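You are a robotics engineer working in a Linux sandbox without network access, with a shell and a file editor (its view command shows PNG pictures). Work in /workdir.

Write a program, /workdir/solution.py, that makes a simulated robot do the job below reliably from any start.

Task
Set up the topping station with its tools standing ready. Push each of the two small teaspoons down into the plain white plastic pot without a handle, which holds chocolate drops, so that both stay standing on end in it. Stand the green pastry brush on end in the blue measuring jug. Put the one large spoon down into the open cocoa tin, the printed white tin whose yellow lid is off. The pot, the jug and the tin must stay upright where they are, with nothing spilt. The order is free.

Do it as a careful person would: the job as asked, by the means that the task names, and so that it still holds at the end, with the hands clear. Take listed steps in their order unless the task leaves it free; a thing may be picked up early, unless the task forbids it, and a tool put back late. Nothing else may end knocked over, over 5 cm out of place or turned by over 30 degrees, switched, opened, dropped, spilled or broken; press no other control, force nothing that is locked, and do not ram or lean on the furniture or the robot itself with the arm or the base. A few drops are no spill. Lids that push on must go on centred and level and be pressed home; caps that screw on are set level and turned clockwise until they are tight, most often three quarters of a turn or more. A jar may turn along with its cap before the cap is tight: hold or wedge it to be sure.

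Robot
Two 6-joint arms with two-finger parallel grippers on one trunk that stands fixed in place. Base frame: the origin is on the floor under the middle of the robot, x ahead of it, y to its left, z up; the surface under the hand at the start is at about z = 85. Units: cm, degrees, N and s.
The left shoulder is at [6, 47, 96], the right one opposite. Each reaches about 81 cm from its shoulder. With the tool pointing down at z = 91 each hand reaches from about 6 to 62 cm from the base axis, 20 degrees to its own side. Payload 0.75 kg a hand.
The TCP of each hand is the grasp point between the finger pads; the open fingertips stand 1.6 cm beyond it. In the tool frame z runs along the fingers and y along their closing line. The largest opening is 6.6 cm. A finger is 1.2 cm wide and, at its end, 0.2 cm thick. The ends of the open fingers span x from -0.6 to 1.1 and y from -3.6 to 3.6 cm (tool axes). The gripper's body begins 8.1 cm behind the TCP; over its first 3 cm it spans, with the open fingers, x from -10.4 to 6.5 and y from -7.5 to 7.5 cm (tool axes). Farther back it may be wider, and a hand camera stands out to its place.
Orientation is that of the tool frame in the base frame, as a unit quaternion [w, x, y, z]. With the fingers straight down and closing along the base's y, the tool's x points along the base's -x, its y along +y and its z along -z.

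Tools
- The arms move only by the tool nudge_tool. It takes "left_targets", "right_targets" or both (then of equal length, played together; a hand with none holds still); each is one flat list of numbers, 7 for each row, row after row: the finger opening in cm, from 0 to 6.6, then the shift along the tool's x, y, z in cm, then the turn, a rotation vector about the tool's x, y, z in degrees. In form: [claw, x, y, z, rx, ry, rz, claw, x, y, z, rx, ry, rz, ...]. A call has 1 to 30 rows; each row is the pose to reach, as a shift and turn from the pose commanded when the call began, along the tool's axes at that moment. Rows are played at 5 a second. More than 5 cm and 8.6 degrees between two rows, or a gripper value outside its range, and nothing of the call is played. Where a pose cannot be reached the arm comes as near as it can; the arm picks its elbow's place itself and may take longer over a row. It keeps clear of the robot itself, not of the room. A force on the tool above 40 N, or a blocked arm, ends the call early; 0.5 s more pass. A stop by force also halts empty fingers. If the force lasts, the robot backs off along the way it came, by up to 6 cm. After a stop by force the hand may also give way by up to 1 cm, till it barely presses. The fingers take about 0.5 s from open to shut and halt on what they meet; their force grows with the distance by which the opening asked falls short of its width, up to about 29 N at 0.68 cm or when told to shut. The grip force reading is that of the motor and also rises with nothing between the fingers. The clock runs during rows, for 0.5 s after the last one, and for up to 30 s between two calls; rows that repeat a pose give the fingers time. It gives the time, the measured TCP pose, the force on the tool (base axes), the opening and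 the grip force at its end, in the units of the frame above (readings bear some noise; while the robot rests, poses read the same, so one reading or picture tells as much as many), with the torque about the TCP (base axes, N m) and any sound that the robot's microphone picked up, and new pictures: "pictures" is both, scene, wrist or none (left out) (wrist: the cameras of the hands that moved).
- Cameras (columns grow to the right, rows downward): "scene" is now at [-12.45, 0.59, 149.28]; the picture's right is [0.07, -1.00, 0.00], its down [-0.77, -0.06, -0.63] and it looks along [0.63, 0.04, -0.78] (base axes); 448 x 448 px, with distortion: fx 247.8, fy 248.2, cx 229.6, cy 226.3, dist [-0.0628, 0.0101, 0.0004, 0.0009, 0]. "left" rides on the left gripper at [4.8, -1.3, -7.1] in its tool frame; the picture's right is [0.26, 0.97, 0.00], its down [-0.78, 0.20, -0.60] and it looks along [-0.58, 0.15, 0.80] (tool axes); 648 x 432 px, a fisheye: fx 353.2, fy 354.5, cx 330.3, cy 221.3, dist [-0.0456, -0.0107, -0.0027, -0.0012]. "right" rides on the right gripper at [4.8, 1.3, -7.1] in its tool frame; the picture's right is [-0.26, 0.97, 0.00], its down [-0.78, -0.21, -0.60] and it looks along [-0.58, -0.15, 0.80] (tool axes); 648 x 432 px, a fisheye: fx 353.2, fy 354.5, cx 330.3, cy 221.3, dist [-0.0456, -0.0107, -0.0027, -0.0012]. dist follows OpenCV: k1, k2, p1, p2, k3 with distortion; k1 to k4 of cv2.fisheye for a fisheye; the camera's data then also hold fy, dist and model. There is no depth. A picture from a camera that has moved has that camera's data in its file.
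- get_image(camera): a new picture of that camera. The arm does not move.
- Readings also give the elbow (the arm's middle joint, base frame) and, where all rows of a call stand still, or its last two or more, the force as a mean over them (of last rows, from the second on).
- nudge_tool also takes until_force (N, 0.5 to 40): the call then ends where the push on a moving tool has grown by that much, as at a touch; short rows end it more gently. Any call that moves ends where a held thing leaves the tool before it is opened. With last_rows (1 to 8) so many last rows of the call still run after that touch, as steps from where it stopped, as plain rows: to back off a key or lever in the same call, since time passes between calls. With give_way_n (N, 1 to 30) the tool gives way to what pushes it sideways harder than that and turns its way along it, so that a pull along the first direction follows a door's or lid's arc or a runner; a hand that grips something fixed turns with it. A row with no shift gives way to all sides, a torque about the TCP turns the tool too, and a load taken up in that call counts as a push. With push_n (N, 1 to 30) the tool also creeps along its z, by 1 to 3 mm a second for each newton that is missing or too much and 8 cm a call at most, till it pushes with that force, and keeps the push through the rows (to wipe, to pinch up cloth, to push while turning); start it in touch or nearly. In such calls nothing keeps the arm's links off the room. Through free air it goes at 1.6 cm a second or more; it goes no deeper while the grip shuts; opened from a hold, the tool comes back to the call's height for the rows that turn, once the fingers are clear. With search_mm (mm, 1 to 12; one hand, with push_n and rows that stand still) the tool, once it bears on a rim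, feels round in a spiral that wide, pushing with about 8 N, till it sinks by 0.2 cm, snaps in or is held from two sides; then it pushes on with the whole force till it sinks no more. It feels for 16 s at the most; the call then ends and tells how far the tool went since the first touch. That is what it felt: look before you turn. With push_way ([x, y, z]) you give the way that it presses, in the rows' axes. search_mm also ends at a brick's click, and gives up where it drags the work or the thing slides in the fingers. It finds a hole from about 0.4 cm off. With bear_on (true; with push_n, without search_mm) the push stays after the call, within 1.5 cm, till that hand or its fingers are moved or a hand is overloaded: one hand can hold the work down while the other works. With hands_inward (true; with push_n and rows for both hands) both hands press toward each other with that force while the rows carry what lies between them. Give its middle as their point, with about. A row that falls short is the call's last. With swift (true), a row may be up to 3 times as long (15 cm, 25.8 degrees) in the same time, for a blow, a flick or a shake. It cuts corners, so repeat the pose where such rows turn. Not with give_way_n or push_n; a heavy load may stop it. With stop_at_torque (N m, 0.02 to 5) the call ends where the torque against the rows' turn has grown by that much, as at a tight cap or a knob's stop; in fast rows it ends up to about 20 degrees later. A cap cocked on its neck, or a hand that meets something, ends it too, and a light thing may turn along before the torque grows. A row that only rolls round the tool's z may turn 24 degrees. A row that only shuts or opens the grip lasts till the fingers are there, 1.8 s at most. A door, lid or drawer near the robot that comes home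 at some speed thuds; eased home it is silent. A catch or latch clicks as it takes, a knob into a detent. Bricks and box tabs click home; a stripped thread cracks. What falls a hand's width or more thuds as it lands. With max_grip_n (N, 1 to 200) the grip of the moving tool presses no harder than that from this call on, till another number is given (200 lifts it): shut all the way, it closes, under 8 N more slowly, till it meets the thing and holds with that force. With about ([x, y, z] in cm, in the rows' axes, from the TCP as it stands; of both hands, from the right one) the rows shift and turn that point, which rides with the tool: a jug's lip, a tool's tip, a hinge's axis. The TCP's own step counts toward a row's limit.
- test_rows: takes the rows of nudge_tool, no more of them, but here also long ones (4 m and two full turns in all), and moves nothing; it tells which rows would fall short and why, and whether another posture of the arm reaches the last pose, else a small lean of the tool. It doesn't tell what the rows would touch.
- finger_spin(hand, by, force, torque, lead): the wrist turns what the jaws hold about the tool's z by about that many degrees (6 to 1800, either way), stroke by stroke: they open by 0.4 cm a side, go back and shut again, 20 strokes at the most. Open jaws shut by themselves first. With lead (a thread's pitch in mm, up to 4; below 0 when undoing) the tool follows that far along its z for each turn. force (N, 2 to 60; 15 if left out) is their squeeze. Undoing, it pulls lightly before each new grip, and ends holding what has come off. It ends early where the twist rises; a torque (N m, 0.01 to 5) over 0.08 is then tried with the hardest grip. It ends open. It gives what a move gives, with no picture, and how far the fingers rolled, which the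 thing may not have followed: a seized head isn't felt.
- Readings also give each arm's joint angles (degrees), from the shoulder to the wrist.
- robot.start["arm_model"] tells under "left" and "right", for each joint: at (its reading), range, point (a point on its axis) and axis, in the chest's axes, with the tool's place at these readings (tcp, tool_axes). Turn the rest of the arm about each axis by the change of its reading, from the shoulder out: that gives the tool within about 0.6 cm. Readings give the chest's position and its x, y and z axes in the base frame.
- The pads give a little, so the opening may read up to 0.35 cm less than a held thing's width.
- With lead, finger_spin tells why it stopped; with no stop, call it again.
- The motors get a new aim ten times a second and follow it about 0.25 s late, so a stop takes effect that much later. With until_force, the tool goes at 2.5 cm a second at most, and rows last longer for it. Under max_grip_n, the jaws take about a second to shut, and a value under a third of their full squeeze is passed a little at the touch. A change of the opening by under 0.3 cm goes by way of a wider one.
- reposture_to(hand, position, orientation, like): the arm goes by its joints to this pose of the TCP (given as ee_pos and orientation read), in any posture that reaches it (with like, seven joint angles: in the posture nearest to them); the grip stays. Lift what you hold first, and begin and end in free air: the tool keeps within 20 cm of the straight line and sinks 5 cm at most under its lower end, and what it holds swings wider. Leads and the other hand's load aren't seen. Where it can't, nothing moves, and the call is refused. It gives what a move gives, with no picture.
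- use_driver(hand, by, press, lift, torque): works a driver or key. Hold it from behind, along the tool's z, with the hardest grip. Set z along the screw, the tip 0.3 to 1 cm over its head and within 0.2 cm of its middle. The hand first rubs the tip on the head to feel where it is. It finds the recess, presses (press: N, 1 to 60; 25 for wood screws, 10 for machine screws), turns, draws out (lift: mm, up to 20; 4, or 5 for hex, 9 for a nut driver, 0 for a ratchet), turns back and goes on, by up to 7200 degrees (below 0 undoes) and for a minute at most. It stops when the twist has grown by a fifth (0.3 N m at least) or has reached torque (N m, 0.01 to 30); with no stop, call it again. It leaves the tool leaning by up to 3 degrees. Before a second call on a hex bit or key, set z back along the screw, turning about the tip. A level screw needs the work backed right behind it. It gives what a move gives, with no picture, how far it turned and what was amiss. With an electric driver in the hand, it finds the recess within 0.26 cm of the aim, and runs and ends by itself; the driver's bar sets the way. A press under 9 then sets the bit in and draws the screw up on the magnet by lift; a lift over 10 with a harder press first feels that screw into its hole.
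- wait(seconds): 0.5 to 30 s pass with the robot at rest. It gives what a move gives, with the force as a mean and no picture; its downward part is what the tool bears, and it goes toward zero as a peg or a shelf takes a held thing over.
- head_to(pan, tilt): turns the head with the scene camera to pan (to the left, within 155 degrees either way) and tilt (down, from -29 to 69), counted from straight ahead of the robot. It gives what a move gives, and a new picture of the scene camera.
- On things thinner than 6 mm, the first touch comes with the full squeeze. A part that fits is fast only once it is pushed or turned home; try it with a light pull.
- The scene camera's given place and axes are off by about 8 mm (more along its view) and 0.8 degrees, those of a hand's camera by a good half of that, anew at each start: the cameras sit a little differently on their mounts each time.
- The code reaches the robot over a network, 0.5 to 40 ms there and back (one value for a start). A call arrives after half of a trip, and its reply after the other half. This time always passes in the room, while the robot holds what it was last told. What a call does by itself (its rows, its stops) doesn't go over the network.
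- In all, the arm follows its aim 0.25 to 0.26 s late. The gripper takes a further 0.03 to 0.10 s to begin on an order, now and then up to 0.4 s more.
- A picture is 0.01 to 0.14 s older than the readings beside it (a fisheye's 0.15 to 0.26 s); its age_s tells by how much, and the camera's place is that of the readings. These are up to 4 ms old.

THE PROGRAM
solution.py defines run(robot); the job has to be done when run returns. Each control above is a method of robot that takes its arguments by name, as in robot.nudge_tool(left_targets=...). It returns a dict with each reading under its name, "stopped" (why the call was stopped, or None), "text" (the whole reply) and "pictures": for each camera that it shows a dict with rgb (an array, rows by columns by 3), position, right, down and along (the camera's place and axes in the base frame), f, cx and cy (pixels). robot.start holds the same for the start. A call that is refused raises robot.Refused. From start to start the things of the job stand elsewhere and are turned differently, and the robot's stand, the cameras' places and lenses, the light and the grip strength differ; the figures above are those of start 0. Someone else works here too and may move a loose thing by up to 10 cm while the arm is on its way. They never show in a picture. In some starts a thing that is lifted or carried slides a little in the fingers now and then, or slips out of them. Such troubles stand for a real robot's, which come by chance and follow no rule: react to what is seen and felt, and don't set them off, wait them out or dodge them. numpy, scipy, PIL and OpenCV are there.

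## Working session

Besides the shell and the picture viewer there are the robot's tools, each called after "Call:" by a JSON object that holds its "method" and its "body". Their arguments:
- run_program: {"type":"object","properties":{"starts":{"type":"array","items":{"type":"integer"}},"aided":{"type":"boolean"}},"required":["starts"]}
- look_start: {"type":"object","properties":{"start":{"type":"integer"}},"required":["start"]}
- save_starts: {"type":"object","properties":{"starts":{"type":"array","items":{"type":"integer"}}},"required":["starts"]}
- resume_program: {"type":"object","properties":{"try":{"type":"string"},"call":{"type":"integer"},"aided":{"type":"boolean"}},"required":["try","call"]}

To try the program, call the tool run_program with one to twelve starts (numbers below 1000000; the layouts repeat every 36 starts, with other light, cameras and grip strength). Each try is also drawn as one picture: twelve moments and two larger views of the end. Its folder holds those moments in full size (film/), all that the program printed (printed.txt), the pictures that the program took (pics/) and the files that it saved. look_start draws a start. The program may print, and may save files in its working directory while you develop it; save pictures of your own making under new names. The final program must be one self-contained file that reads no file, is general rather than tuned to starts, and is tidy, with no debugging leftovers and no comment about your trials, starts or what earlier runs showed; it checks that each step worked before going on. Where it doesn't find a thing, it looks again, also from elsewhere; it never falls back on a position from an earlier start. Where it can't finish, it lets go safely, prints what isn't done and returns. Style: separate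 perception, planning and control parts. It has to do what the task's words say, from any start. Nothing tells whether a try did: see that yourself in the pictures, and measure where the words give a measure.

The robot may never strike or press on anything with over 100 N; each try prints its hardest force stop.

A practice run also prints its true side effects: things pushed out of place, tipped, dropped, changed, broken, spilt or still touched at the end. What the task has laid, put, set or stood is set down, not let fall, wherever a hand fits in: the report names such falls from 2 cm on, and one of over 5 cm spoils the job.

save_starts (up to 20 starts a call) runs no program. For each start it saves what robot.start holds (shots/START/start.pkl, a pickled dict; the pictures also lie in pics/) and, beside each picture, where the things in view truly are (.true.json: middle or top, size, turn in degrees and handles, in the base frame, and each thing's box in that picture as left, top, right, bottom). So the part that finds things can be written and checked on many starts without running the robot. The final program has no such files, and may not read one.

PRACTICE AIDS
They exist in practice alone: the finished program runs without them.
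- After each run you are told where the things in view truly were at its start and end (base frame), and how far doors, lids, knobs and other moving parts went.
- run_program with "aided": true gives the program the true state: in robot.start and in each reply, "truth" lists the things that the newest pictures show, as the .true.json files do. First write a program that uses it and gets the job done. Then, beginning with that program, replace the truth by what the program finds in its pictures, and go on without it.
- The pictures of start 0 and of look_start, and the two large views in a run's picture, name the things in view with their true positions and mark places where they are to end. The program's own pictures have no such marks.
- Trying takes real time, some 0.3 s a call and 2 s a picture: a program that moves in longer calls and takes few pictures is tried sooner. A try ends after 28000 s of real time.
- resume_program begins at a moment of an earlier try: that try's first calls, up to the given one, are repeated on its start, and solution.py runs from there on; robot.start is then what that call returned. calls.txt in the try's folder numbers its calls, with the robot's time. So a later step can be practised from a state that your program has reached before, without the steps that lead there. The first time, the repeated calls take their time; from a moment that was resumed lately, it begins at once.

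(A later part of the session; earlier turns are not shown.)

```bash
cd /workdir && cat src/00_head.py src/10_view.py src/11_flat.py
```

```text
"""Sets up the topping station: teaspoons into the pot, brush into the jug, spoon into the tin.

Perception fits outline models of the things to the pictures. Planning chooses a hand, a grasp and
free paths. Control moves the soft arms and checks each step. Units are cm and degrees.
"""
import copy
import itertools
from dataclasses import dataclass, replace
from functools import cached_property

import cv2
import numpy as np
from scipy.spatial.transform import Rotation

TABLE = 85.0
UP = np.array([0.0, 0.0, 1.0])
HANDS = ("left", "right")


# ======================================================================================
# Geometry
# ======================================================================================

def norm(v):
    return np.linalg.norm(v, axis=-1)


def unit(v):
    v = np.asarray(v, float)
    return v / (norm(v)[..., None] + 1e-12)


def vector(*parts):
    return np.stack(np.broadcast_arrays(*parts), -1).astype(float)


def heading(angle):
    a = np.radians(angle)
    return vector(np.cos(a), np.sin(a), 0.0)


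def bearing(v):
    return np.degrees(np.arctan2(v[..., 1], v[..., 0]))


def wrapped(angle):
    return (angle + 180.0) % 360.0 - 180.0


def angle_between(a, b):
    return np.degrees(np.arccos(np.clip(np.sum(unit(a) * unit(b), -1), -1, 1)))


def turn(rotvec):
    """Rotation matrices for rotation vectors."""
    v = np.asarray(rotvec, float)
    return Rotation.from_rotvec(v.reshape(-1, 3), degrees=True).as_matrix().reshape(v.shape + (3,))


def turn_y(angle):
    return turn(vector(0.0, angle, 0.0))


def turn_z(angle):
    return turn(vector(0.0, 0.0, angle))


def rotvec_of(matrix):
    return Rotation.from_matrix(matrix).as_rotvec(degrees=True)


def transposed(matrix):
    return np.swapaxes(matrix, -1, -2)


def rotated(matrix, v):
    return np.einsum("...ij,...j->...i", matrix, v)


def grid(*axes):
    """All combinations of the given values, one to a row."""
    return np.stack(np.meshgrid(*axes, indexing="ij"), -1).reshape(-1, len(axes)).astype(float)


def steps(half, step):
    n = int(round(half / step))
    return np.arange(-n, n + 1) * step


@dataclass(eq=False)
class Pose:
    """A place p and axes R; both may carry leading batch dimensions."""
    p: np.ndarray
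    R: np.ndarray

    def __matmul__(self, other):
        return Pose(self.p + rotated(self.R, other.p), self.R @ other.R)

    def __getitem__(self, index):
        return Pose(self.p[index], self.R[index])

    def inverse(self):
        return Pose(-rotated(transposed(self.R), self.p), transposed(self.R))

    def shifted(self, shift):
        p = self.p + shift
        return Pose(p, np.broadcast_to(self.R, p.shape + (3,)))

    def point(self, local):
        return self.p + rotated(self.R, np.asarray(local, float))

    def points(self, local):
        return self.p[..., None, :] + local @ transposed(self.R)


# ======================================================================================
# The things of the job
# ======================================================================================

@dataclass(frozen=True)
class VesselKind:
    name: str
    foot_radius: float
    rim_radius: float
    height: float
    floor: float


@dataclass(frozen=True)
class UtensilKind:
    """Its frame has the origin under the handle's end, x towards the head and z up as it lies."""
    name: str
    profile: tuple      # rows of distance from the handle's end, half width, height; five round the end
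    thickness: float
    outlined: float     # how much of the length shows as an outline on the table
    head: float         # where the widest part is
    hold: float         # where the fingers take it for standing it up
    tilts: tuple        # how far the fingers may lean towards the head as they take it
    rolls: tuple        # how far they may lean sideways, to get it from beside a vessel
    opening: float      # how wide the fingers are as they come down around it
    squeeze: float      # the grip that keeps it from swinging without rolling it over
    vessel: VesselKind
    aside: float        # how far off the vessel's middle it is set down
    leans: tuple        # how far it may lean to that side, so that it comes to rest on the nearest rim

    @property
    def length(self):
        return self.profile[-1][0]

    def half_width(self, along):
        return np.interp(along, *np.array(self.profile).T[[0, 1]])

    def height(self, along):
        return np.interp(along, *np.array(self.profile).T[[0, 2]])

    def spine(self, along):
        return vector(along, 0.0, self.height(along))


SPOON_PROFILE = np.array([
    (0.0, 0.0, 0.15), (0.03, 0.16, 0.15), (0.12, 0.3, 0.15), (0.26, 0.41, 0.15), (0.45, 0.45, 0.15),
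    (2.0, 0.41, 0.33), (5.0, 0.3, 0.75), (7.0, 0.22, 1.05), (8.6, 0.19, 1.25),
    (9.4, 0.25, 1.15), (9.9, 0.8, 1.05), (10.6, 1.27, 1.05), (11.5, 1.43, 1.1), (12.5, 1.25, 1.15),
    (13.4, 0.8, 1.2), (14.0, 0.2, 1.25)])
BRUSH_PROFILE = (
    (0.0, 0.0, 0.55), (0.01, 0.3, 0.55), (0.04, 0.55, 0.55), (0.15, 0.72, 0.55), (0.45, 0.8, 0.55),
    (7.3, 0.68, 0.55), (12.0, 1.75, 0.55), (21.0, 1.75, 0.55))

POT = VesselKind("pot", 4.4, 5.3, 11.0, 0.4)
TIN = VesselKind("tin", 3.75, 3.75, 12.5, 0.4)
JUG = VesselKind("jug", 5.0, 5.95, 14.4, 0.4)
VESSELS = (JUG, TIN, POT)

TEASPOON = UtensilKind("teaspoon", tuple(map(tuple, SPOON_PROFILE)), thickness=0.16, outlined=14.0, head=11.6,
                       hold=3.2, tilts=(12, 20, 28, 36), rolls=(-22, -11, 11, 22), opening=3.4, squeeze=18,
                       vessel=POT, aside=2.4, leans=(9,))
SPOON = UtensilKind("spoon", tuple(map(tuple, SPOON_PROFILE * 1.35)), thickness=0.22, outlined=18.9, head=15.7,
                    hold=5.6, tilts=(5, 14, 23, 32), rolls=(-24, -12, 12, 24), opening=3.6, squeeze=25,
                    vessel=TIN, aside=0.0, leans=(2, 8))
BRUSH = UtensilKind("brush", BRUSH_PROFILE, thickness=1.1, outlined=14.2, head=18.0,
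                    hold=3.4, tilts=(-4, 5, 14, 23), rolls=(-11, 11), opening=5.4, squeeze=30,
                    vessel=JUG, aside=2.1, leans=(9,))
UTENSILS = (TEASPOON, SPOON, BRUSH)


@dataclass(eq=False)
class Vessel:
    kind: VesselKind
    foot: np.ndarray
    score: float = 0.0
    handle_bearings: tuple = ()     # the ways in which the jug's handle may point
    holds: tuple = ()               # the utensils that stand in it, relative to its foot

    @property
    def mouth(self):
        return self.foot + UP * self.kind.height

    def shifted(self, shift):
        return replace(self, foot=self.foot + shift)


@dataclass(eq=False)
class Utensil:
    kind: UtensilKind
    pose: Pose
    score: float = 0.0

    @property
    def yaw(self):
        return float(bearing(self.pose.R[:, 0]))

    @property
    def middle(self):
        return self.at(self.kind.length / 2)

    @property
    def tip(self):
        return self.at(self.kind.length)

    def at(self, along):
        return self.pose.point(self.kind.spine(along))

    def spine(self, count=12):
        return self.at(np.linspace(0, self.kind.length, count))

    def shifted(self, shift):
        return replace(self, pose=self.pose.shifted(shift))

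    def turned(self, axis, angle):
        """The same, turned about the place where it is held."""
        centre, R = self.at(self.kind.hold), turn(angle * unit(axis))
        return replace(self, pose=Pose(centre - R @ centre, R) @ self.pose)

    def rolled(self, angle):
        return self.turned(self.at(self.kind.hold + 1) - self.at(self.kind.hold - 1), angle)

    def swung(self, angle):
        """For one in a tool's frame: the same, with its head swung the way the fingers point."""
        return self.turned(np.cross(self.pose.R[:, 0], (0, 0, 1)), angle)


# ======================================================================================
# Perception: pictures, edges and outline fitting
# ======================================================================================

class Edges:
    """Thin edges, 0 to 1, for each pixel and each of a few directions of the edge's normal.

    'any' tells how busy the picture is at each pixel, whatever the direction.
    """
    BINS = 8

    def __init__(self, maps, busy):
        self.maps = maps
        self.any = busy
        self._wider = {}

    @classmethod
    def of(cls, image, blur, faint):
        normals = heading(np.arange(cls.BINS) * 180 / cls.BINS)[:, :2].astype(np.float32)

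        def slopes(picture):
            gy, gx = np.gradient(picture.reshape(picture.shape[:2] + (-1,)), axis=(0, 1))
            xx, xy, yy = (gx * gx).mean(-1), (gx * gy).mean(-1), (gy * gy).mean(-1)
            return np.sqrt(np.maximum([xx * c * c + 2 * xy * c * s + yy * s * s for c, s in normals], 0))

        sharp = cv2.GaussianBlur(image, (0, 0), blur)
        plain = slopes(sharp)
        across = np.minimum(plain, slopes(sharp - cv2.GaussianBlur(sharp, (0, 0), 3 * blur)))
        noise = np.percentile(across.max(0), 35)
        strength = np.maximum(across - 0.6 * np.roll(across, cls.BINS // 2, 0) - noise, 0)
        strength /= strength + faint + 1.5 * noise
        maps = []
        for normal, slope, edge in zip(normals, plain, strength):
            ahead, behind = (cv2.warpAffine(slope, np.c_[np.eye(2), way * normal], slope.shape[::-1])
                             for way in (1, -1))
            thin = edge * (slope >= np.maximum(ahead, behind))
            maps.append(np.minimum(cv2.GaussianBlur(thin, (0, 0), 0.9 * blur) * 2.3 * blur, 1))
        busy = np.maximum(across.max(0) - 1.5 * noise, 0)
        return cls(np.dstack(maps).astype(np.float32), busy / (busy + faint + 1.5 * noise))

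    def wider(self, radius):
        """The same edges spread by some pixels, for a coarse search."""
        radius = int(round(radius))
        if radius < 1:
            return self
        if radius not in self._wider:
            disc = cv2.getStructuringElement(cv2.MORPH_ELLIPSE, (2 * radius + 1, 2 * radius + 1))
            self._wider[radius] = Edges(cv2.GaussianBlur(cv2.dilate(self.maps, disc), (0, 0), radius / 2), self.any)
        return self._wider[radius]


class View:
    """A picture with its camera, and the mask of the pixels that show the room."""

    def __init__(self, picture, zoom=1):
        self.rgb = cv2.resize(np.asarray(picture["rgb"], np.uint8), None, fx=zoom, fy=zoom,
                              interpolation=cv2.INTER_CUBIC)
        axes = np.array([picture["right"], picture["down"], picture["along"]], float).T
        self.pose = Pose(np.array(picture["position"], float), Rotation.from_matrix(axes).as_matrix())
        self.focal = zoom * np.array([picture["f"], picture.get("fy", picture["f"])])
        self.centre = zoom * (np.array([picture["cx"], picture["cy"]]) + 0.5) - 0.5
        self.dist = list(picture.get("dist", ())) + [0.0] * 5
        self.fisheye = picture.get("model") == "fisheye"
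        self.blur = 0.6 + 0.4 * zoom
        self.free = np.zeros(self.rgb.shape[:2], np.uint8)
        self.free[3:-3, 3:-3] = 1
        if self.fisheye:
            v, u = np.indices(self.free.shape)
            self.free[np.hypot(u - self.centre[0], v - self.centre[1]) > 0.95 * self.focal[0]] = 0

    def project(self, points):
        local = (points - self.pose.p) @ self.pose.R
        x, y, z = local[..., 0], local[..., 1], local[..., 2]
        k = self.dist
        if self.fisheye:
            r = np.hypot(x, y) + 1e-9
            t = np.minimum(np.arctan2(r, z), 1.3)
            s = t * t
            gain = t * (1 + s * (k[0] + s * (k[1] + s * (k[2] + s * k[3])))) / r
            u, v = x * gain, y * gain
        else:
            z = np.maximum(z, 1.0)
            x, y = x / z, y / z
            s = np.minimum(x * x + y * y, 3.0)
            gain = 1 + s * (k[0] + s * (k[1] + s * k[4]))
            u = x * gain + 2 * k[2] * x * y + k[3] * (s + 2 * x * x)
            v = y * gain + 2 * k[3] * x * y + k[2] * (s + 2 * y * y)
        return np.stack([u, v], -1) * self.focal + self.centre

    def pixels(self, points):
        """Row and column indices of points; what is outside lands on the masked border."""
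        return self.indices(self.project(points))

    def indices(self, uv):
        rows, columns = self.free.shape
        return (np.clip(uv[..., 1] + 0.5, 0, rows - 1).astype(np.int32),
                np.clip(uv[..., 0] + 0.5, 0, columns - 1).astype(np.int32))

    def scale_at(self, point):
        """Pixels to the centimetre."""
        return self.focal[0] / norm(point - self.pose.p)

    def hide(self, points, margin):
        """Masks the convex outline of the points, and some pixels around it."""
        hull = cv2.convexHull(np.clip(self.project(points), -4000, 4000).astype(np.int32))
        cv2.fillConvexPoly(self.free, hull, 0)
        cv2.polylines(self.free, [hull], True, 0, 2 * int(margin) + 1)

    def hide_balls(self, centres, radii, margin):
        for centre, radius in zip(centres, radii):
            if (centre - self.pose.p) @ self.pose.R[:, 2] > 5:
                size = int((radius + margin) * self.scale_at(centre))
                cv2.circle(self.free, self.project(centre).astype(int), size, 0, -1)

    def copy(self):
        twin = copy.copy(self)
        twin.free = self.free.copy()
        return twin

    @cached_property
    def light(self):
        """Log brightness of the colours, with the colour cast taken out."""
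        light = np.log(self.rgb.astype(np.float32) + 12.0)
        shown = light[self.free > 0][::7]
        return light - np.median(shown - shown.mean(-1, keepdims=True), 0)

    @cached_property
    def smooth(self):
        return cv2.GaussianBlur(self.light, (0, 0), 0.8 * self.blur)

    @cached_property
    def grey(self):
        return cv2.GaussianBlur(self.light.mean(-1), (0, 0), self.blur)

    @cached_property
    def green(self):
        r, g, b = cv2.split(cv2.GaussianBlur(self.light, (0, 0), self.blur))
        return np.clip((g - np.maximum(r, b) - 0.06) / 0.36, 0, 1)

    @cached_property
    def blue(self):
        r, g, b = cv2.split(cv2.GaussianBlur(self.light, (0, 0), self.blur))
        return np.clip((b - r - 0.2) / 0.3, 0, 1) * (b > g)

    @cached_property
    def warm(self):
        return np.clip(cv2.GaussianBlur(self.light[..., 0] - self.light[..., 2], (0, 0), 1.5 * self.blur), -0.2, 0.2)

    @cached_property
    def coloured(self):
        return np.clip((np.ptp(cv2.GaussianBlur(self.light, (0, 0), self.blur), axis=-1) - 0.2) / 0.15, 0, 1)

    @cached_property
    def edges(self):
        return Edges.of(self.light, self.blur, 0.006)

    @cached_property
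    def green_edges(self):
        return Edges.of(self.green, self.blur, 0.025)

    def mean_at(self, image, points):
        """Mean of an image over the unmasked points of each row."""
        return self.mean_over(image, self.pixels(points))

    def mean_over(self, image, pixels):
        seen = self.free[pixels]
        return (image[pixels] * seen).sum(-1) / (seen.sum(-1) + 1e-3)

    def support(self, edges, points, tangents):
        """How well edges follow each row of outline points, and how much of it is in view."""
        uv = self.project(points)
        way = self.project(points + 0.1 * tangents) - uv
        bins = np.round(np.arctan2(way[..., 0], -way[..., 1]) * Edges.BINS / np.pi).astype(np.int32)
        rows, columns = self.indices(uv)
        seen = self.free[rows, columns]
        total = (edges.maps[rows, columns, bins % Edges.BINS] * seen).sum(-1)
        return total / (seen.sum(-1) + 0.05 * seen.shape[-1]), seen.mean(-1)


def scores_of(score, tries):
    return np.concatenate([score(tries[i:i + 2000]) for i in range(0, len(tries), 2000)])


def climb(score, start, spans, rounds=5):
    """Maximises a score by ever finer grids around the best try. Returns it with its score."""
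    spans = np.array(spans, float)
    ticks = (0, -1, 1) if np.count_nonzero(spans) > 3 else (0, -0.5, 0.5, -1, 1)
    pattern = grid(*[ticks if span else (0,) for span in spans]) * spans
    best = np.array(start, float)
    for n in range(rounds):
        tries = best + pattern * 0.62 ** n
        scores = score(tries)
        best = tries[np.argmax(scores)]
    return best, float(scores.max())


def peaks(tries, scores, apart, count):
    """The best tries whose places lie apart."""
    found = []
    scores = scores.copy()
    while len(found) < count and np.isfinite(scores.max()):
        found.append(tries[np.argmax(scores)])
        scores[norm(tries[:, :2] - found[-1][:2]) < apart] = -np.inf
    return found


# ======================================================================================
# Perception: the hand's own fingers
# ======================================================================================

FULL_OPENING = 6.6
FINGERTIP_Z = 1.6
FINGERTIP_X = (-0.25, 0.75)


def fingertips(opening):
    """The corners of both fingers' ends, in the tool frame."""
    return grid(FINGERTIP_X, (-opening / 2, opening / 2), (FINGERTIP_Z,))


def finger_body(side, opening):
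    """Points on the edges of one finger, in the tool frame."""
    tip = grid(FINGERTIP_X, (0.0, 0.25), (FINGERTIP_Z,))
    waist = grid((-2.2, 2.3), (0.3, 2.4), (-3.2,))
    root = grid((-3.0, 3.0), (0.5, 3.3), (-6.0,))
    t = np.linspace(0, 1, 6)[:, None, None]
    points = np.concatenate([tip + (waist - tip) * t, waist + (root - waist) * t]).reshape(-1, 3)
    return (points + [0, opening / 2, 0]) * [1, side, 1]


def camera_mount_error(view, tool):
    """The true place of a hand's camera less its given one, in tool axes, from the open fingers."""
    camera = tool.inverse().point(view.pose.p)
    t = np.linspace(0.1, 1, 8)[:, None]
    outline, outward = [], []
    for side in (-1, 1):
        far = side * camera[1] < 0
        corners = np.array([(-2.0, 0.9 if far else 0.42), (-1.0, 0.0), (0.0, 0.0),
                            (-0.36 if far else -0.45, 1.5)]) + [FINGERTIP_X[1], FULL_OPENING / 2]
        for a, b in zip(corners, corners[1:]):
            outline.append((a + (b - a) * t) * [1, side])
            outward.append(np.tile(unit([b[1] - a[1], a[0] - b[0]]) * [1, side], (len(t), 1)))
    outline = np.c_[np.concatenate(outline), np.full(6 * len(t), FINGERTIP_Z)]
    outward = np.c_[np.concatenate(outward), np.zeros(6 * len(t))]

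    def contrast(shifts, gap):
        outside, inside = (view.grey[view.pixels(tool.point(outline + way * outward - shifts[:, None]))]
                           for way in (gap, -gap))
        return np.clip(outside - inside, -0.3, 0.6).mean(-1)

    tries = grid(*[steps(1.2, 0.12)] * 3)
    best = tries[np.argmax(scores_of(lambda s: contrast(s, 0.15), tries))]
    best, score = climb(lambda s: contrast(s, 0.06), best, (0.15, 0.15, 0.2))
    return best if score > 0.2 else None


# ======================================================================================
# Perception: utensils lying on the table
# ======================================================================================

def flat_outline(kind, close):
    """Outline points with tangents, and points around them where the table must be bare.

    For a close view, more of them lie near the handle's end.
    """
    end, gap = kind.outlined, 0.7 if close else 1.1
    cap = np.linspace(0, 1, 9 if close else 5)[1:] ** 2 * kind.half_width(0.9)
    half = np.r_[cap, 0.9 + (end - 1.05) * np.linspace(0, 1, 28) ** (1.5 if close else 1)]
    along, side = np.r_[half[::-1], 0, half], np.r_[-np.ones_like(half), 0, np.ones_like(half)]
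    points = vector(along, side * kind.half_width(along), kind.height(along))
    across = np.outer((-0.6, -0.2, 0.2, 0.6), (0, 1, 0))
    tangents = np.concatenate([unit(np.gradient(points, axis=0)), np.tile((0, -1, 0), (4, 1))])
    points = np.concatenate([points, kind.spine(end) + across * kind.half_width(end)])
    along = np.linspace(0, end, 16)
    beyond = grid(gap * np.array([0.7, 1.1, 1.5]), (-0.3, 0.3), (0,))
    around = [vector(along, side * (kind.half_width(along) + gap), kind.height(along)) for side in (-1, 1)]
    return points, tangents, np.concatenate([*around, kind.spine(0) - beyond, kind.spine(end) + beyond])


def flat_poses(tries, pivot):
    """Poses from rows of x, y, yaw and height, which place the point 'pivot' cm from the handle's end."""
    R = turn_z(tries[:, 2])
    return Pose(vector(tries[:, 0], tries[:, 1], tries[:, 3]) - pivot * R[:, :, 0], R)


def flat_score(view, kind, spread=0.0, close=False):
    """Scores poses of a lying utensil by the edges along its outline and the calm around it."""
    edges = (view.green_edges if kind is BRUSH else view.edges).wider(spread)
    points, tangents, around = flat_outline(kind, close)
    middle = points[::4] * [1, 0, 1]

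    def score(poses):
        outline, ways = poses.points(points), tangents @ transposed(poses.R)
        facing = np.sign(np.sum((ways @ turn_z(-90)) * (view.pose.p - outline), -1))
        outline[..., 2] -= 0.45 * kind.thickness * facing
        support, seen = view.support(edges, outline, ways)
        if kind is not BRUSH:
            support -= 0.6 * view.mean_at(view.coloured, poses.points(middle))
        return support - view.mean_at(edges.any, poses.points(around)) - 2 * np.maximum((0.3 if close else 0.7) - seen, 0)
    return score


def find_utensils(view, kinds, area):
    """All likely utensils of the given kinds with the head on the area's points, the best first."""
    if BRUSH in kinds:
        evidence = view.green
    else:
        evidence = view.edges.any * (1 - cv2.dilate(view.coloured, np.ones((7, 7))))

    def ring(radius):
        at = view.pixels(area[:, None] + UP + radius * heading(np.arange(0, 360, 30)))
        return (evidence[at] * view.free[at]).mean(-1)

    blob = (ring(0.5) + ring(1.1)) / 2 - ring(3.2)
    seeds = peaks(area[blob > 0.1], blob[blob > 0.1], 2.5, 16) if (blob > 0.1).any() else []
    found = []
    for seed, kind in itertools.product(seeds, kinds):
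        tries = grid(steps(1.0, 0.5), steps(1.0, 0.5), np.arange(0, 360, 4), (TABLE,)) + [*seed[:2], 0, 0]
        widest = 0.83 * kind.outlined
        coarse, fine = flat_score(view, kind, 0.25 * view.scale_at(seed)), flat_score(view, kind)
        best = tries[np.argmax(scores_of(lambda rows: coarse(flat_poses(rows, widest)), tries))]
        best[:2] -= heading(best[2])[:2] * (widest - kind.outlined / 2)
        best, score = climb(lambda rows: fine(flat_poses(rows, kind.outlined / 2)), best, (0.5, 0.5, 3, 0), 6)
        found.append(Utensil(kind, flat_poses(best[None], kind.outlined / 2)[0], score))
    distinct = []   # a small spoon's outline also fits a part of the large one, so the length counts too
    for one in sorted(found, key=lambda u: -u.score * u.kind.length ** 0.75):
        if one.score > 0.15 and not any(overlap(one, other) for other in distinct):
            distinct.append(one)
    return distinct


def overlap(one, other):
    return np.mean(norm(one.spine()[:, None] - other.spine(30)).min(1) < 1.5) > 0.3


def refit_close(view, guess, pivot, reach, lengthwise):
    """Fits a lying utensil in a close view, within 'reach' cm across a guess and 'lengthwise' cm along it.

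    The hand's true angles differ from the read ones, so the table may seem to slope about the point 'pivot'.
    """
    kind = guess.kind
    origin = guess.pose @ Pose(vector(pivot, 0, 0), np.eye(3))

    def poses(rows):
        along, across, yaw, slope = rows.T
        R = turn_z(yaw) @ turn_y(slope)
        return origin @ Pose(vector(along * (lengthwise > 0), across, 0) - pivot * R[..., 0], R)

    def scoring(spread):
        score = flat_score(view, kind, spread * view.scale_at(guess.middle), close=True)
        return lambda rows: score(poses(rows)) - 0.015 * np.sum((rows / [reach, reach, 10, 4]) ** 2, -1)

    coarse, fine = scoring(0.16), scoring(0.04)
    tries = grid(steps(lengthwise, 0.45), steps(reach, 0.25), steps(9, 2.25), (-3, 0, 3))
    starts = [climb(coarse, best, (0.3, 0.15, 1.2, 2), 4)[0] for best in peaks(tries, scores_of(coarse, tries), 0.6, 5)]
    best, score = max((climb(fine, best, (0.25, 0.12, 1, 1.2), 6) for best in starts), key=lambda fit: fit[1])
    return Utensil(kind, poses(best * [1, 1, 1, 0]), score)
```

```bash
cd /workdir && cat src/14_table.py src/40_job.py
```

```text
# ======================================================================================
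# Perception: what is on the table
# ======================================================================================

def table_area(xs, ys, step):
    return grid(np.arange(*xs, step), np.arange(*ys, step), (TABLE,))


def area_around(point, reach, step):
    return grid(point[0] + steps(reach, step), point[1] + steps(reach, step), (TABLE,))


def find_front_edge(view):
    """A frame on the table's front edge, with x towards the table's middle."""
    line = vector(0, np.linspace(-45, 45, 46), 0)

    def frames(rows):
        return Pose(vector(rows[:, 0], 0, TABLE), turn_z(rows[:, 1]))

    def score(rows):
        edge = frames(rows)
        support = view.support(view.edges.wider(1), edge.points(line), edge.R[:, None, :, 1])[0]
        grey, busy = ([view.mean_at(image, edge.points(line + (x, 0, 0))) for x in (1.8, -1.8)]
                      for image in (view.grey, view.edges.any))
        return support + np.clip(grey[0] - grey[1], -0.5, 0.5) - busy[0]

    tries = grid(np.arange(12, 38, 0.3), steps(20, 0.5))
    return frames(tries[[np.argmax(scores_of(score, tries))]])[0]


class Table:
    """The things as the scene camera shows them, shifted by what the hands have found of its error."""
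    SURE_VESSEL = 0.25

    def __init__(self):
        self.vessels = {}
        self.lying = []
        self.edge = None
        self.shift = np.zeros(3)
        self.weight = 0.5

    def correct(self, shift, weight):
        """Weighs in one more finding of the shift."""
        self.weight += weight
        change = (shift - self.shift) * [1, 1, 0] * weight / self.weight
        self.shift = self.shift + change
        self.edge = self.edge.shifted(change)
        self.vessels = {kind: one.shifted(change) for kind, one in self.vessels.items()}
        self.lying = [one.shifted(change) for one in self.lying]

    def inside(self, points):
        """How far points lie behind the table's front edge."""
        return self.edge.inverse().point(points)[..., 0]

    def columns(self, shift=0.0):
        """Cylinders that cover the vessels and what stands in them."""
        columns = [cover(vessel.shifted(shift)) for vessel in self.vessels.values()
                   for cover in (vessel_columns, leaning_columns)]
        return np.concatenate([np.zeros((0, 5)), *columns])

    def seek_vessel(self, view, kind, area):
        for other in self.vessels.values():
            if other.kind is not kind:
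                area = area[norm(area - other.foot) > kind.foot_radius + other.kind.foot_radius]
        return find_vessel(view, kind, area[self.inside(area) > 3], 1.0)

    def follow_vessel(self, view, known):
        """Where the view shows a known vessel; the known one itself if the view does not tell."""
        found = find_vessel(view, known.kind, area_around(known.foot, 1, 1.0), 1.0)
        if found.score < 0.8 * known.score:
            found = self.seek_vessel(view, known.kind, area_around(known.foot, 13, 1.0))
        shown = view.free[view.pixels(vessel_body(known))].mean()
        sure = shown > 0.6 and found.score > max(self.SURE_VESSEL, 0.7 * known.score)
        return replace(found, holds=known.holds) if sure else known

    def note_vessels(self, view):
        """Adds the vessels that the view shows, and follows the known ones."""
        for kind in VESSELS:
            if kind in self.vessels:
                self.vessels[kind] = self.follow_vessel(view, self.vessels[kind])
            else:
                found = self.seek_vessel(view, kind, table_area((30, 86), (-64, 56), 1.0))
                if found.score > self.SURE_VESSEL:
                    self.vessels[kind] = found

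    def any_vessel_moved(self, view):
        return any(norm(self.follow_vessel(view, known).foot - known.foot) > 3 for known in self.vessels.values())

    def utensils_in(self, view, kinds, area):
        """The utensils of the given kinds that lie with their heads in the area, the surest first."""
        view = view.copy()
        margin = 2.5 if view.fisheye else 0.6
        for vessel in self.vessels.values():
            view.hide(vessel_body(vessel), margin * view.scale_at(vessel.mouth))
        if not view.fisheye:
            view.hide(self.edge.points(grid((0.7, -12), np.linspace(-75, 75, 9), (0,))), 0)
        area = area[self.inside(area) > -margin]
        groups = [[kind for kind in (TEASPOON, SPOON)] if set(kinds) - {BRUSH} else [], [BRUSH] if BRUSH in kinds else []]
        found = [one for group in groups if group for one in find_utensils(view, group, area)]
        return sorted((one for one in found if self.inside(one.middle) > -margin), key=lambda one: -one.score)

    def candidate(self, kind, futile):
        """The likeliest lying utensil of a kind that was not looked for in vain."""
        fresh = [one for one in self.lying if not any(other.kind is one.kind and overlap(one, other) for other in futile)]
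        return max((one for one in fresh if one.kind is kind), key=lambda one: one.score, default=None)

    def bare_poses(self, kind):
        """Poses in which a utensil could lie clear of everything else."""
        rows = grid(np.arange(30, 50, 4), np.arange(-30, 31, 5), np.arange(0, 360, 20), (TABLE,))
        poses = flat_poses(rows, kind.length / 2)
        spines = poses.points(kind.spine(np.linspace(0, kind.length, 6)))
        bare = (column_gaps(self.columns(), spines).min(1) > 5) & (self.inside(spines).min(1) > 5)
        for other in self.lying:
            bare &= norm(spines[:, :, None] - other.spine()).min((1, 2)) > 4.5
        return poses[bare]


# ======================================================================================
# Control: the two arms at the table
# ======================================================================================

PARKED = np.array([0, -45, 105, 0, 110, 0.0])
HEAD_TILT = 44
WHOLE_TABLE = table_area((15, 84), (-62, 62), 0.5)


class Station:
    """The robot at the table: moves the arms past the things and keeps track of these."""

    def __init__(self, robot):
        self.link = Link(robot)
        self.arms = {hand: Arm(self.link, hand) for hand in HANDS}
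        self.table = Table()
        self.scene = None       # the scene camera's view with both arms parked

    def other(self, arm):
        return next(other for other in self.arms.values() if other is not arm)

    def room(self, arm):
        return Room(self.table.columns(), self.other(arm).balls())

    def travel(self, arm, goal):
        """Takes an arm to joint angles, around whatever is in the way."""
        path = plan_path(arm.kinematics, self.room(arm), arm.carried(), arm.q, goal)
        if path is None:
            raise Trouble(f"the {arm.hand} arm finds no free way")
        arm.follow(path, 2.5 if arm.load else 3.5)

    def travel_to(self, arm, pose):
        q, ease = arm.kinematics.solve(pose)
        if ease < -0.1:
            raise Trouble(f"the {arm.hand} hand does not reach there")
        self.travel(arm, q)

    def park(self, arm):
        if np.abs(arm.q - PARKED).max() > 8:
            self.travel(arm, PARKED)
        if arm.claw < FULL_OPENING and not arm.load:
            arm.grip(FULL_OPENING)

    def park_both(self):
        first, second = sorted(self.arms.values(), key=lambda arm: -arm.tool.p[2])
        try:
            self.park(first)
        finally:
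            self.park(second)
        self.park(first)

    def scene_view(self):
        """A picture of the scene camera with the arms masked."""
        view = View(self.link.picture("scene"), 2)
        view.pose = view.pose.shifted(self.table.shift)
        for arm in self.arms.values():
            view.hide_balls(*body_balls(arm.kinematics, arm.q, finger_balls(arm.opening)), 1.5)
        return view

    def view_of(self, arm, points, distances, elevations, liking, room=None):
        """Takes a hand's camera to where it sees the points, and gives its view."""
        q = plan_view(arm.kinematics, room or self.room(arm), arm.sight, points, distances, elevations, liking)
        if q is None:
            raise Trouble(f"the {arm.hand} hand finds no place to look from")
        self.travel(arm, q)
        view = arm.view()
        view.hide_balls(*self.other(arm).balls(), 1.0)
        return view

    def survey(self):
        """Parks the arms and finds the vessels and the lying utensils with the scene camera."""
        self.park_both()
        self.scene = self.scene_view()
        for arm in self.arms.values():
            self.scene.hide_balls(*arm.balls(), 1.5)
        if self.table.edge is None:
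            self.table.edge = find_front_edge(self.scene)
        self.table.note_vessels(self.scene)
        self.table.lying = self.table.utensils_in(self.scene, UTENSILS, WHOLE_TABLE)

    def other_views(self):
        """Views from elsewhere: with the head turned, then with the hands over the table."""
        for pan in (25, -25, 0):
            self.link.call("head_to", pan=pan, tilt=HEAD_TILT)
            yield self.scene_view()
        for x, y in itertools.product((36, 58), (10, -12, 32, -36)):
            arm = self.arms["left" if y > 0 else "right"]
            self.park(self.other(arm))
            yield self.view_of(arm, area_around((x, y), 9, 9), (34, 42), (45, 60, 75), lambda q, eyes: 0)

    def search(self, kind, futile):
        """Looks from elsewhere until a utensil of that kind and its vessel are found."""
        views = self.other_views()
        for view in views:
            if kind.vessel not in self.table.vessels:
                self.table.note_vessels(view)
            for one in self.table.utensils_in(view, [kind], WHOLE_TABLE):
                if not any(overlap(one, known) and known.kind is one.kind for known in self.table.lying):
                    self.table.lying.append(one)
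            if kind.vessel in self.table.vessels and self.table.candidate(kind, futile):
                break
        self.link.call("head_to", pan=0, tilt=HEAD_TILT)
        self.park_both()


# ======================================================================================
# Control: taking utensils up and laying them down
# ======================================================================================

def inspect(station, arm, utensil, grasp):
    """The utensils of the same kind that a hand's camera finds at and around the place of a lying one."""
    over = arm.kinematics.solve(utensil.pose @ approach(utensil.kind, grasp, HOVER))[0]
    view = station.view_of(arm, utensil.spine(), (27, 33), (55, 70, 85),
                           lambda q, eyes: norm((q - over) * [2, 1, 1, 0.7, 1, 0.5]) / 25)
    found = station.table.utensils_in(view, [utensil.kind], area_around(utensil.middle, 16, 0.4))
    return [one for one in found if one.kind is utensil.kind and one.score > 0.25]


def find_handle(arm, utensil, hold, reach):
    """Where a lying utensil is, by a look from close above it."""
    lengthwise = reach * (end_in_view(utensil.pose.inverse() @ arm.tool) > -1.2)
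    seen = refit_close(arm.view(), utensil, hold, reach, lengthwise)
    if seen.score < 0.18:
        raise Trouble(f"the {utensil.kind.name} is no longer under the hand")
    return seen


def straddle(station, arm, utensil, grasp):
    """Sets the fingertips on the table on both sides of a handle. Gives the utensil as it is found there."""
    kind, hold = utensil.kind, hold_of(grasp)
    station.travel_to(arm, utensil.pose @ approach(kind, grasp, HOVER))
    utensil = find_handle(arm, utensil, hold, 3.6)
    arm.slide_to(utensil.pose @ approach(kind, grasp, LOW))
    arm.grip(kind.opening)
    utensil = find_handle(arm, utensil, hold, 2.0)
    room = kind.opening / 2 - kind.half_width(hold) - 0.55
    for height, patience in ((1.6, 1), (1.2, 1), (1.2, 2)):
        arm.slide_to((utensil.pose @ grasp).shifted(UP * height))
        if not arm.press(-UP, 4.5, keep=0.2 - 0.45 * kind.thickness):
            raise Trouble("the fingers do not find the table")
        touched = utensil.shifted(UP * np.clip(arm.fingertip_height() - utensil.pose.p[2], -2, 0.8))
        utensil = find_handle(arm, touched, hold, 1.6)
        miss = (utensil.pose.inverse() @ arm.tool).p - grasp.p
        if abs(miss[0]) < 0.18 * hold * patience and abs(miss[1]) < min(room, 0.7) and miss[2] < 0.2:
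            return utensil
        arm.rise(1.4)
    raise Trouble(f"the fingers do not get around the {kind.name}")


def take(station, arm, utensil, grasp):
    """Takes a lying utensil up. Tells where its middle was found."""
    utensil = straddle(station, arm, utensil, grasp)
    along = (utensil.pose.inverse() @ arm.tool).p[0] - grasp.p[0]
    arm.grip(0, max_grip_n=utensil.kind.squeeze)
    arm.grasp = grasp.shifted([along, 0, 0])
    arm.load = Utensil(utensil.kind, arm.grasp.inverse())
    for height in (2, LIFT - 2):
        arm.check_load()
        arm.rise(height)
    arm.check_load()
    arm.load = arm.load_guesses()[0]
    return utensil.middle


def lay(station, arm, pose, hang=0.0):
    """Lays the held utensil on the table. It may hang lower by 'hang' cm than it did when it was taken."""
    tool = (pose @ arm.grasp).shifted(UP * hang)
    station.travel_to(arm, tool.shifted(UP * HOVER))
    arm.slide_to(tool.shifted(UP * 2.0))
    arm.press(-UP, 4.5 + hang, lag=0.45 + hang / 25, step=0.3 + hang / 25)
    arm.let_go()
    arm.rise(LIFT)


def put_back(station, arm):
    """Lays the held utensil on the nearest bare place, as flat as the way it lies in the fingers allows."""
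    kind, hold, way = arm.load.kind, hold_of(arm.grasp), arm.load.pose.R[:, 0]
    arm.grasp = grasp_pose(kind, hold, np.copysign(1, way[0]), min(90 - angle_between(way, (0, 0, 1)), 36))
    poses = station.table.bare_poses(kind, station.scene)
    costs = lying_costs(arm.kinematics, station.room(arm), kind, arm.grasp, poses) + norm(poses.p - arm.tool.p) / 30
    if not np.isfinite(costs).any():
        raise Trouble(f"there is no place to lay the {kind.name}")
    lay(station, arm, poses[np.argmin(costs)], kind.length - hold - 3)


# ======================================================================================
# Control: standing a utensil in its vessel
# ======================================================================================

class Insertion:
    """One hand stands its utensil in the vessel. The other hand's camera watches it from the side.

    A second view gives the distance: that of the scene camera or, where that is blocked, one that the
    watching hand took from another place.
    """

    def __init__(self, station, arm):
        self.station, self.arm, self.watcher = station, arm, station.other(arm)
        self.kind = arm.load.kind
        self.vessel = station.table.vessels[self.kind.vessel]
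        self.error = np.zeros(3)    # where the cameras see the hand, less where it is read
        self.before = None          # the watching hand's view before the utensil came
        self.sureness = 0.0         # how well the vessel showed in it
        self.eyes = []              # the places from which it has watched
        self.earlier = None         # its views from another place, with the holding hand's pose at that time

    def carry_out(self):
        """Tells whether the utensil was seen standing afterwards."""
        waiting = self.arm.q
        for _ in range(3):
            entry = self.aim()[1]
            self.set_watch(entry)
            self.station.travel_to(self.arm, entry)
            tool = self.centre()
            if tool and self.lower(tool):
                return self.leave()
            self.station.travel(self.arm, waiting)
        if not tool:
            self.arm.load = self.arm.load.swung(30)
        raise Trouble("it does not go in" if tool else "it is not seen in the hand")

    def centre(self):
        """Brings the tip over the mouth. Gives the tool's pose to go down to, or None if the views do not tell."""
        arm = self.arm
        for _ in range(5):
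            arm.check_load()
            if not self.measure():
                return None
            tool, entry = self.aim(arm.tool)
            miss = norm(arm.tool.point(arm.load.tip) - entry.point(arm.load.tip))
            swing = norm(rotvec_of(arm.tool.R.T @ entry.R))
            arm.slide_to(entry)
            if miss < 1.2 and swing < 8:
                return tool
        raise Trouble(f"the {self.kind.name} does not get over the {self.vessel.kind.name}")

    def aim(self, near=None):
        """The tool's poses with the held utensil on the vessel's floor, and over its mouth."""
        arm, station = self.arm, self.station
        room, vessel = Room(station.table.columns(-self.error), self.watcher.balls()), self.vessel.shifted(-self.error)
        pose, cost = plan_stand(arm.kinematics, room, arm.load, vessel, station.scene.pose.p, near)
        if not np.isfinite(cost):
            raise Trouble(f"the {self.kind.name} cannot be stood up as it is held")
        tool = pose @ arm.load.pose.inverse()
        return tool, tool.shifted(entry_shift(vessel, tool.point(arm.load.tip)))

    def set_watch(self, entry):
        """Brings the other hand's camera to where it sees the vessel and, from the side, the coming utensil."""
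        arm, station = self.arm, self.station
        coming = Utensil(self.kind, entry @ arm.load.pose)
        arrived = arm.kinematics.solve(entry)[0]
        centres, radii = body_balls(arm.kinematics, np.linspace(arm.q, arrived, 3), finger_balls(1.0))
        room = Room(station.table.columns(), (np.concatenate(centres), np.tile(radii, 3)), self.vessel)
        second_eye = (self.earlier[0] if self.earlier else station.scene).pose.p

        def liking(q, eyes):
            crossing = 90 - np.abs(90 - angle_between(coming.tip - eyes, coming.tip - second_eye))
            sideways = unit((coming.tip - eyes) * [1, 1, 0]) @ entry.R[:, 1]
            again = sum(np.maximum(1 - angle_between(coming.tip - eyes, coming.tip - eye) / 25, 0) for eye in self.eyes)
            return 2 * strain((crossing - 15) / 50) + 2.5 * (1 - sideways ** 2) + 6 * again

        points = np.concatenate([vessel_body(self.vessel)[1::4], [self.vessel.foot] * 3, coming.spine()[2:]])
        self.before = station.view_of(self.watcher, points, (36, 43, 51, 60), (12, 24, 36, 48), liking, room)
        self.before.hide_balls(*arm.balls(), 1.0)
        self.eyes.append(self.before.pose.p)
        self.sureness = align_view(self.before, self.vessel, 7)
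        if self.sureness < 0.25:
            raise Moved(f"the {self.vessel.kind.name} is not seen from the side")

    def watch(self):
        view = self.watcher.view()
        view.pose = self.before.pose
        return steady(view, self.before, self.vessel.mouth)

    def earlier_views(self):
        """The views from the other place, as if that camera had gone along with the holding hand since."""
        now, before, tool = self.earlier
        now = now.copy()
        now.pose = self.arm.tool.shifted(self.error) @ tool.shifted(self.error).inverse() @ now.pose
        return now, before

    def measure(self):
        """Measures how the utensil lies in the fingers and where these truly are. Tells whether that worked."""
        arm, station = self.arm, self.station
        close, scene = self.watch(), steady(station.scene_view(), station.scene, self.vessel.mouth)
        if station.table.any_vessel_moved(scene) or vessel_sureness(close, self.vessel) < 0.55 * self.sureness:
            raise Moved("a vessel was moved")
        far_views = self.earlier_views() if self.earlier else (scene, station.scene)
        hand = arm.tool.shifted(self.error)
        for swing in (0, 55):
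            guesses = [Utensil(self.kind, hand @ load.swung(swing).pose) for load in arm.load_guesses()]
            seen, scores = max((fit_held((close, self.before), far_views, guess, hand.R[:, 1]) for guess in guesses),
                               key=lambda fit: sum(fit[1]))
            if scores[0] >= SURE_HELD:
                break
        if min(scores) < SURE_HELD:
            if scores[0] >= SURE_HELD:
                self.earlier = (close, self.before, arm.tool)
            return False
        self.error = self.error + seen.at(self.kind.hold) - guesses[0].at(self.kind.hold)
        arm.load = Utensil(self.kind, arm.tool.shifted(self.error).inverse() @ seen.pose)
        if self.earlier:    # two views of one hand tell the distance no better than the readings do
            ray = unit(seen.middle - close.pose.p)
            self.error = self.error - 0.5 * (self.error @ ray) * ray
        return True

    def lower(self, tool):
        """Takes the utensil in and pushes it down to the vessel's floor. If it sticks, takes it out again."""
        arm, entry = self.arm, self.arm.tool
        if not arm.press(-UP, OVER_RIM + 2, lag=1.2, step=1.0):
            arm.slide_to(tool.shifted(UP * 2.4), step=0.8)
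            arm.press(-UP, 7.0, lag=1.3, step=0.5)
            if arm.tool.p[2] < tool.p[2] + 2:
                arm.unload()
                return True
        arm.slide_to(entry, step=0.8)
        return False

    def leave(self):
        """Lets go and lifts the hand away. Tells whether the utensil is then seen standing."""
        arm, table = self.arm, self.station.table
        placed = Utensil(self.kind, arm.tool.shifted(self.error) @ arm.load.pose)
        arm.let_go()
        table.vessels[self.vessel.kind].holds += (placed.shifted(-self.vessel.foot),)
        arm.rise(LIFT)
        view = self.watch()
        view.hide_balls(*arm.balls(), 1.0)
        standing = fit_standing(view, self.before, self.vessel, placed)
        table.correct(table.shift - self.error, 4)
        return standing.score > 0.15


# ======================================================================================
# The job
# ======================================================================================

class Job:
    ROUNDS = 20

    def __init__(self, robot):
        self.station = Station(robot)
        self.table = self.station.table
        self.todo = [BRUSH, SPOON, TEASPOON, TEASPOON]
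        self.failed = {kind: [] for kind in self.todo}      # the plans that did not work
        self.setbacks = dict.fromkeys(self.todo, 0)
        self.futile = []                                    # places where a hand's camera found nothing
        self.unsure = []

    def carry_out(self):
        station = self.station
        station.link.call("head_to", pan=0, tilt=HEAD_TILT)
        for _ in range(self.ROUNDS):
            if not self.todo:
                break
            kind = min(self.todo, key=lambda kind: self.setbacks[kind] // 2)
            try:
                self.clear_hands()
                station.survey()
                self.advance(kind)
            except Trouble as trouble:
                print(f"{kind.name}: {trouble}")
                self.setbacks[kind] += 1
        self.finish()

    def plan(self, utensil):
        station, kind = self.station, utensil.kind
        plan = plan_pick({hand: arm.kinematics for hand, arm in station.arms.items()},
                         {hand: Room(self.table.columns(), body_balls(station.other(arm).kinematics, PARKED, FINGER_BALLS))
                          for hand, arm in station.arms.items()},
                         utensil, self.table.vessels[kind.vessel], station.scene.pose.p,
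                         self.table.bare_poses(kind, station.scene), self.failed[kind])
        if plan is None:
            raise Trouble("no hand gets at it")
        return plan

    def choose(self, kind):
        """The utensil of that kind to take next. It is struck from the table's list."""
        table = self.table
        if kind.vessel not in table.vessels or not table.candidate(kind, self.futile):
            self.station.search(kind, self.futile)
        utensil = table.candidate(kind, self.futile)
        if kind.vessel not in table.vessels or not utensil:
            self.futile = []
            raise Trouble("it or its vessel is not found")
        table.lying.remove(utensil)
        return utensil

    def pick(self, utensil):
        """Looks at a utensil with the hand that is to take it, and takes it. Gives the plan that was followed."""
        station, table = self.station, self.table
        listed = utensil.middle - table.shift

        def learn(middle, weight):
            if norm(middle - table.shift - listed) < 4.5:
                table.correct(middle - listed, weight)

        plan = self.plan(utensil)
        for _ in range(3):
            arm = station.arms[plan.hand]
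            station.park(station.other(arm))
            found = inspect(station, arm, utensil, plan.grasp)
            if not found:
                self.futile.append(utensil)
                raise Trouble("it is not where it seemed to be")
            seen = min(found, key=lambda one: norm(one.middle - utensil.middle))
            still = norm(seen.middle - utensil.middle) < 5 and abs(wrapped(seen.yaw - utensil.yaw)) < 10
            if still:
                learn(seen.middle, 1)
            utensil, plan = seen, self.plan(seen)
            if still and plan.hand == arm.hand:
                break
        self.failed[utensil.kind].append(plan)
        arm = station.arms[plan.hand]
        station.park(station.other(arm))
        learn(take(station, arm, utensil, plan.grasp), 3)
        return plan

    def advance(self, kind):
        """Gets one utensil into its vessel, or to a place from where that can be done."""
        station = self.station
        plan = self.pick(self.choose(kind))
        arm = station.arms[plan.hand]
        if plan.relay:
            lay(station, arm, plan.relay)
            self.failed[kind] = []
            return
        for _ in range(3):
            try:
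                if not Insertion(station, arm).carry_out():
                    self.unsure.append(kind)
                self.todo.remove(kind)
                self.failed[kind] = []
                return
            except Moved:
                arm.rise(4)
                station.survey()
        raise Trouble("the vessels do not stand still")

    def clear_hands(self):
        """Lifts the hands away from the things, and lays down what they hold."""
        for arm in sorted(self.station.arms.values(), key=lambda arm: arm.load is not None):
            if arm.holds_something():
                arm.rise(max(TABLE + 19 - arm.tool.point(arm.load.tip)[2], 1))
                put_back(self.station, arm)
            elif arm.claw == 0:
                arm.let_go()
            if arm.tool.p[2] < TABLE + 17:
                arm.rise(TABLE + 19 - arm.tool.p[2])
            self.station.park(arm)

    def finish(self):
        for _ in range(3):
            try:
                self.clear_hands()
                break
            except Trouble as trouble:
                print(f"clearing the hands: {trouble}")
        for kind in self.todo:
            print(f"Not done: a {kind.name} is not in the {kind.vessel.name}.")
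        for kind in self.unsure:
            print(f"Not confirmed: a {kind.name} was let go in the {kind.vessel.name}, but not seen standing.")
        if not self.todo and not self.unsure:
            print("The topping station is set up.")


def run(robot):
    Job(robot).carry_out()
```

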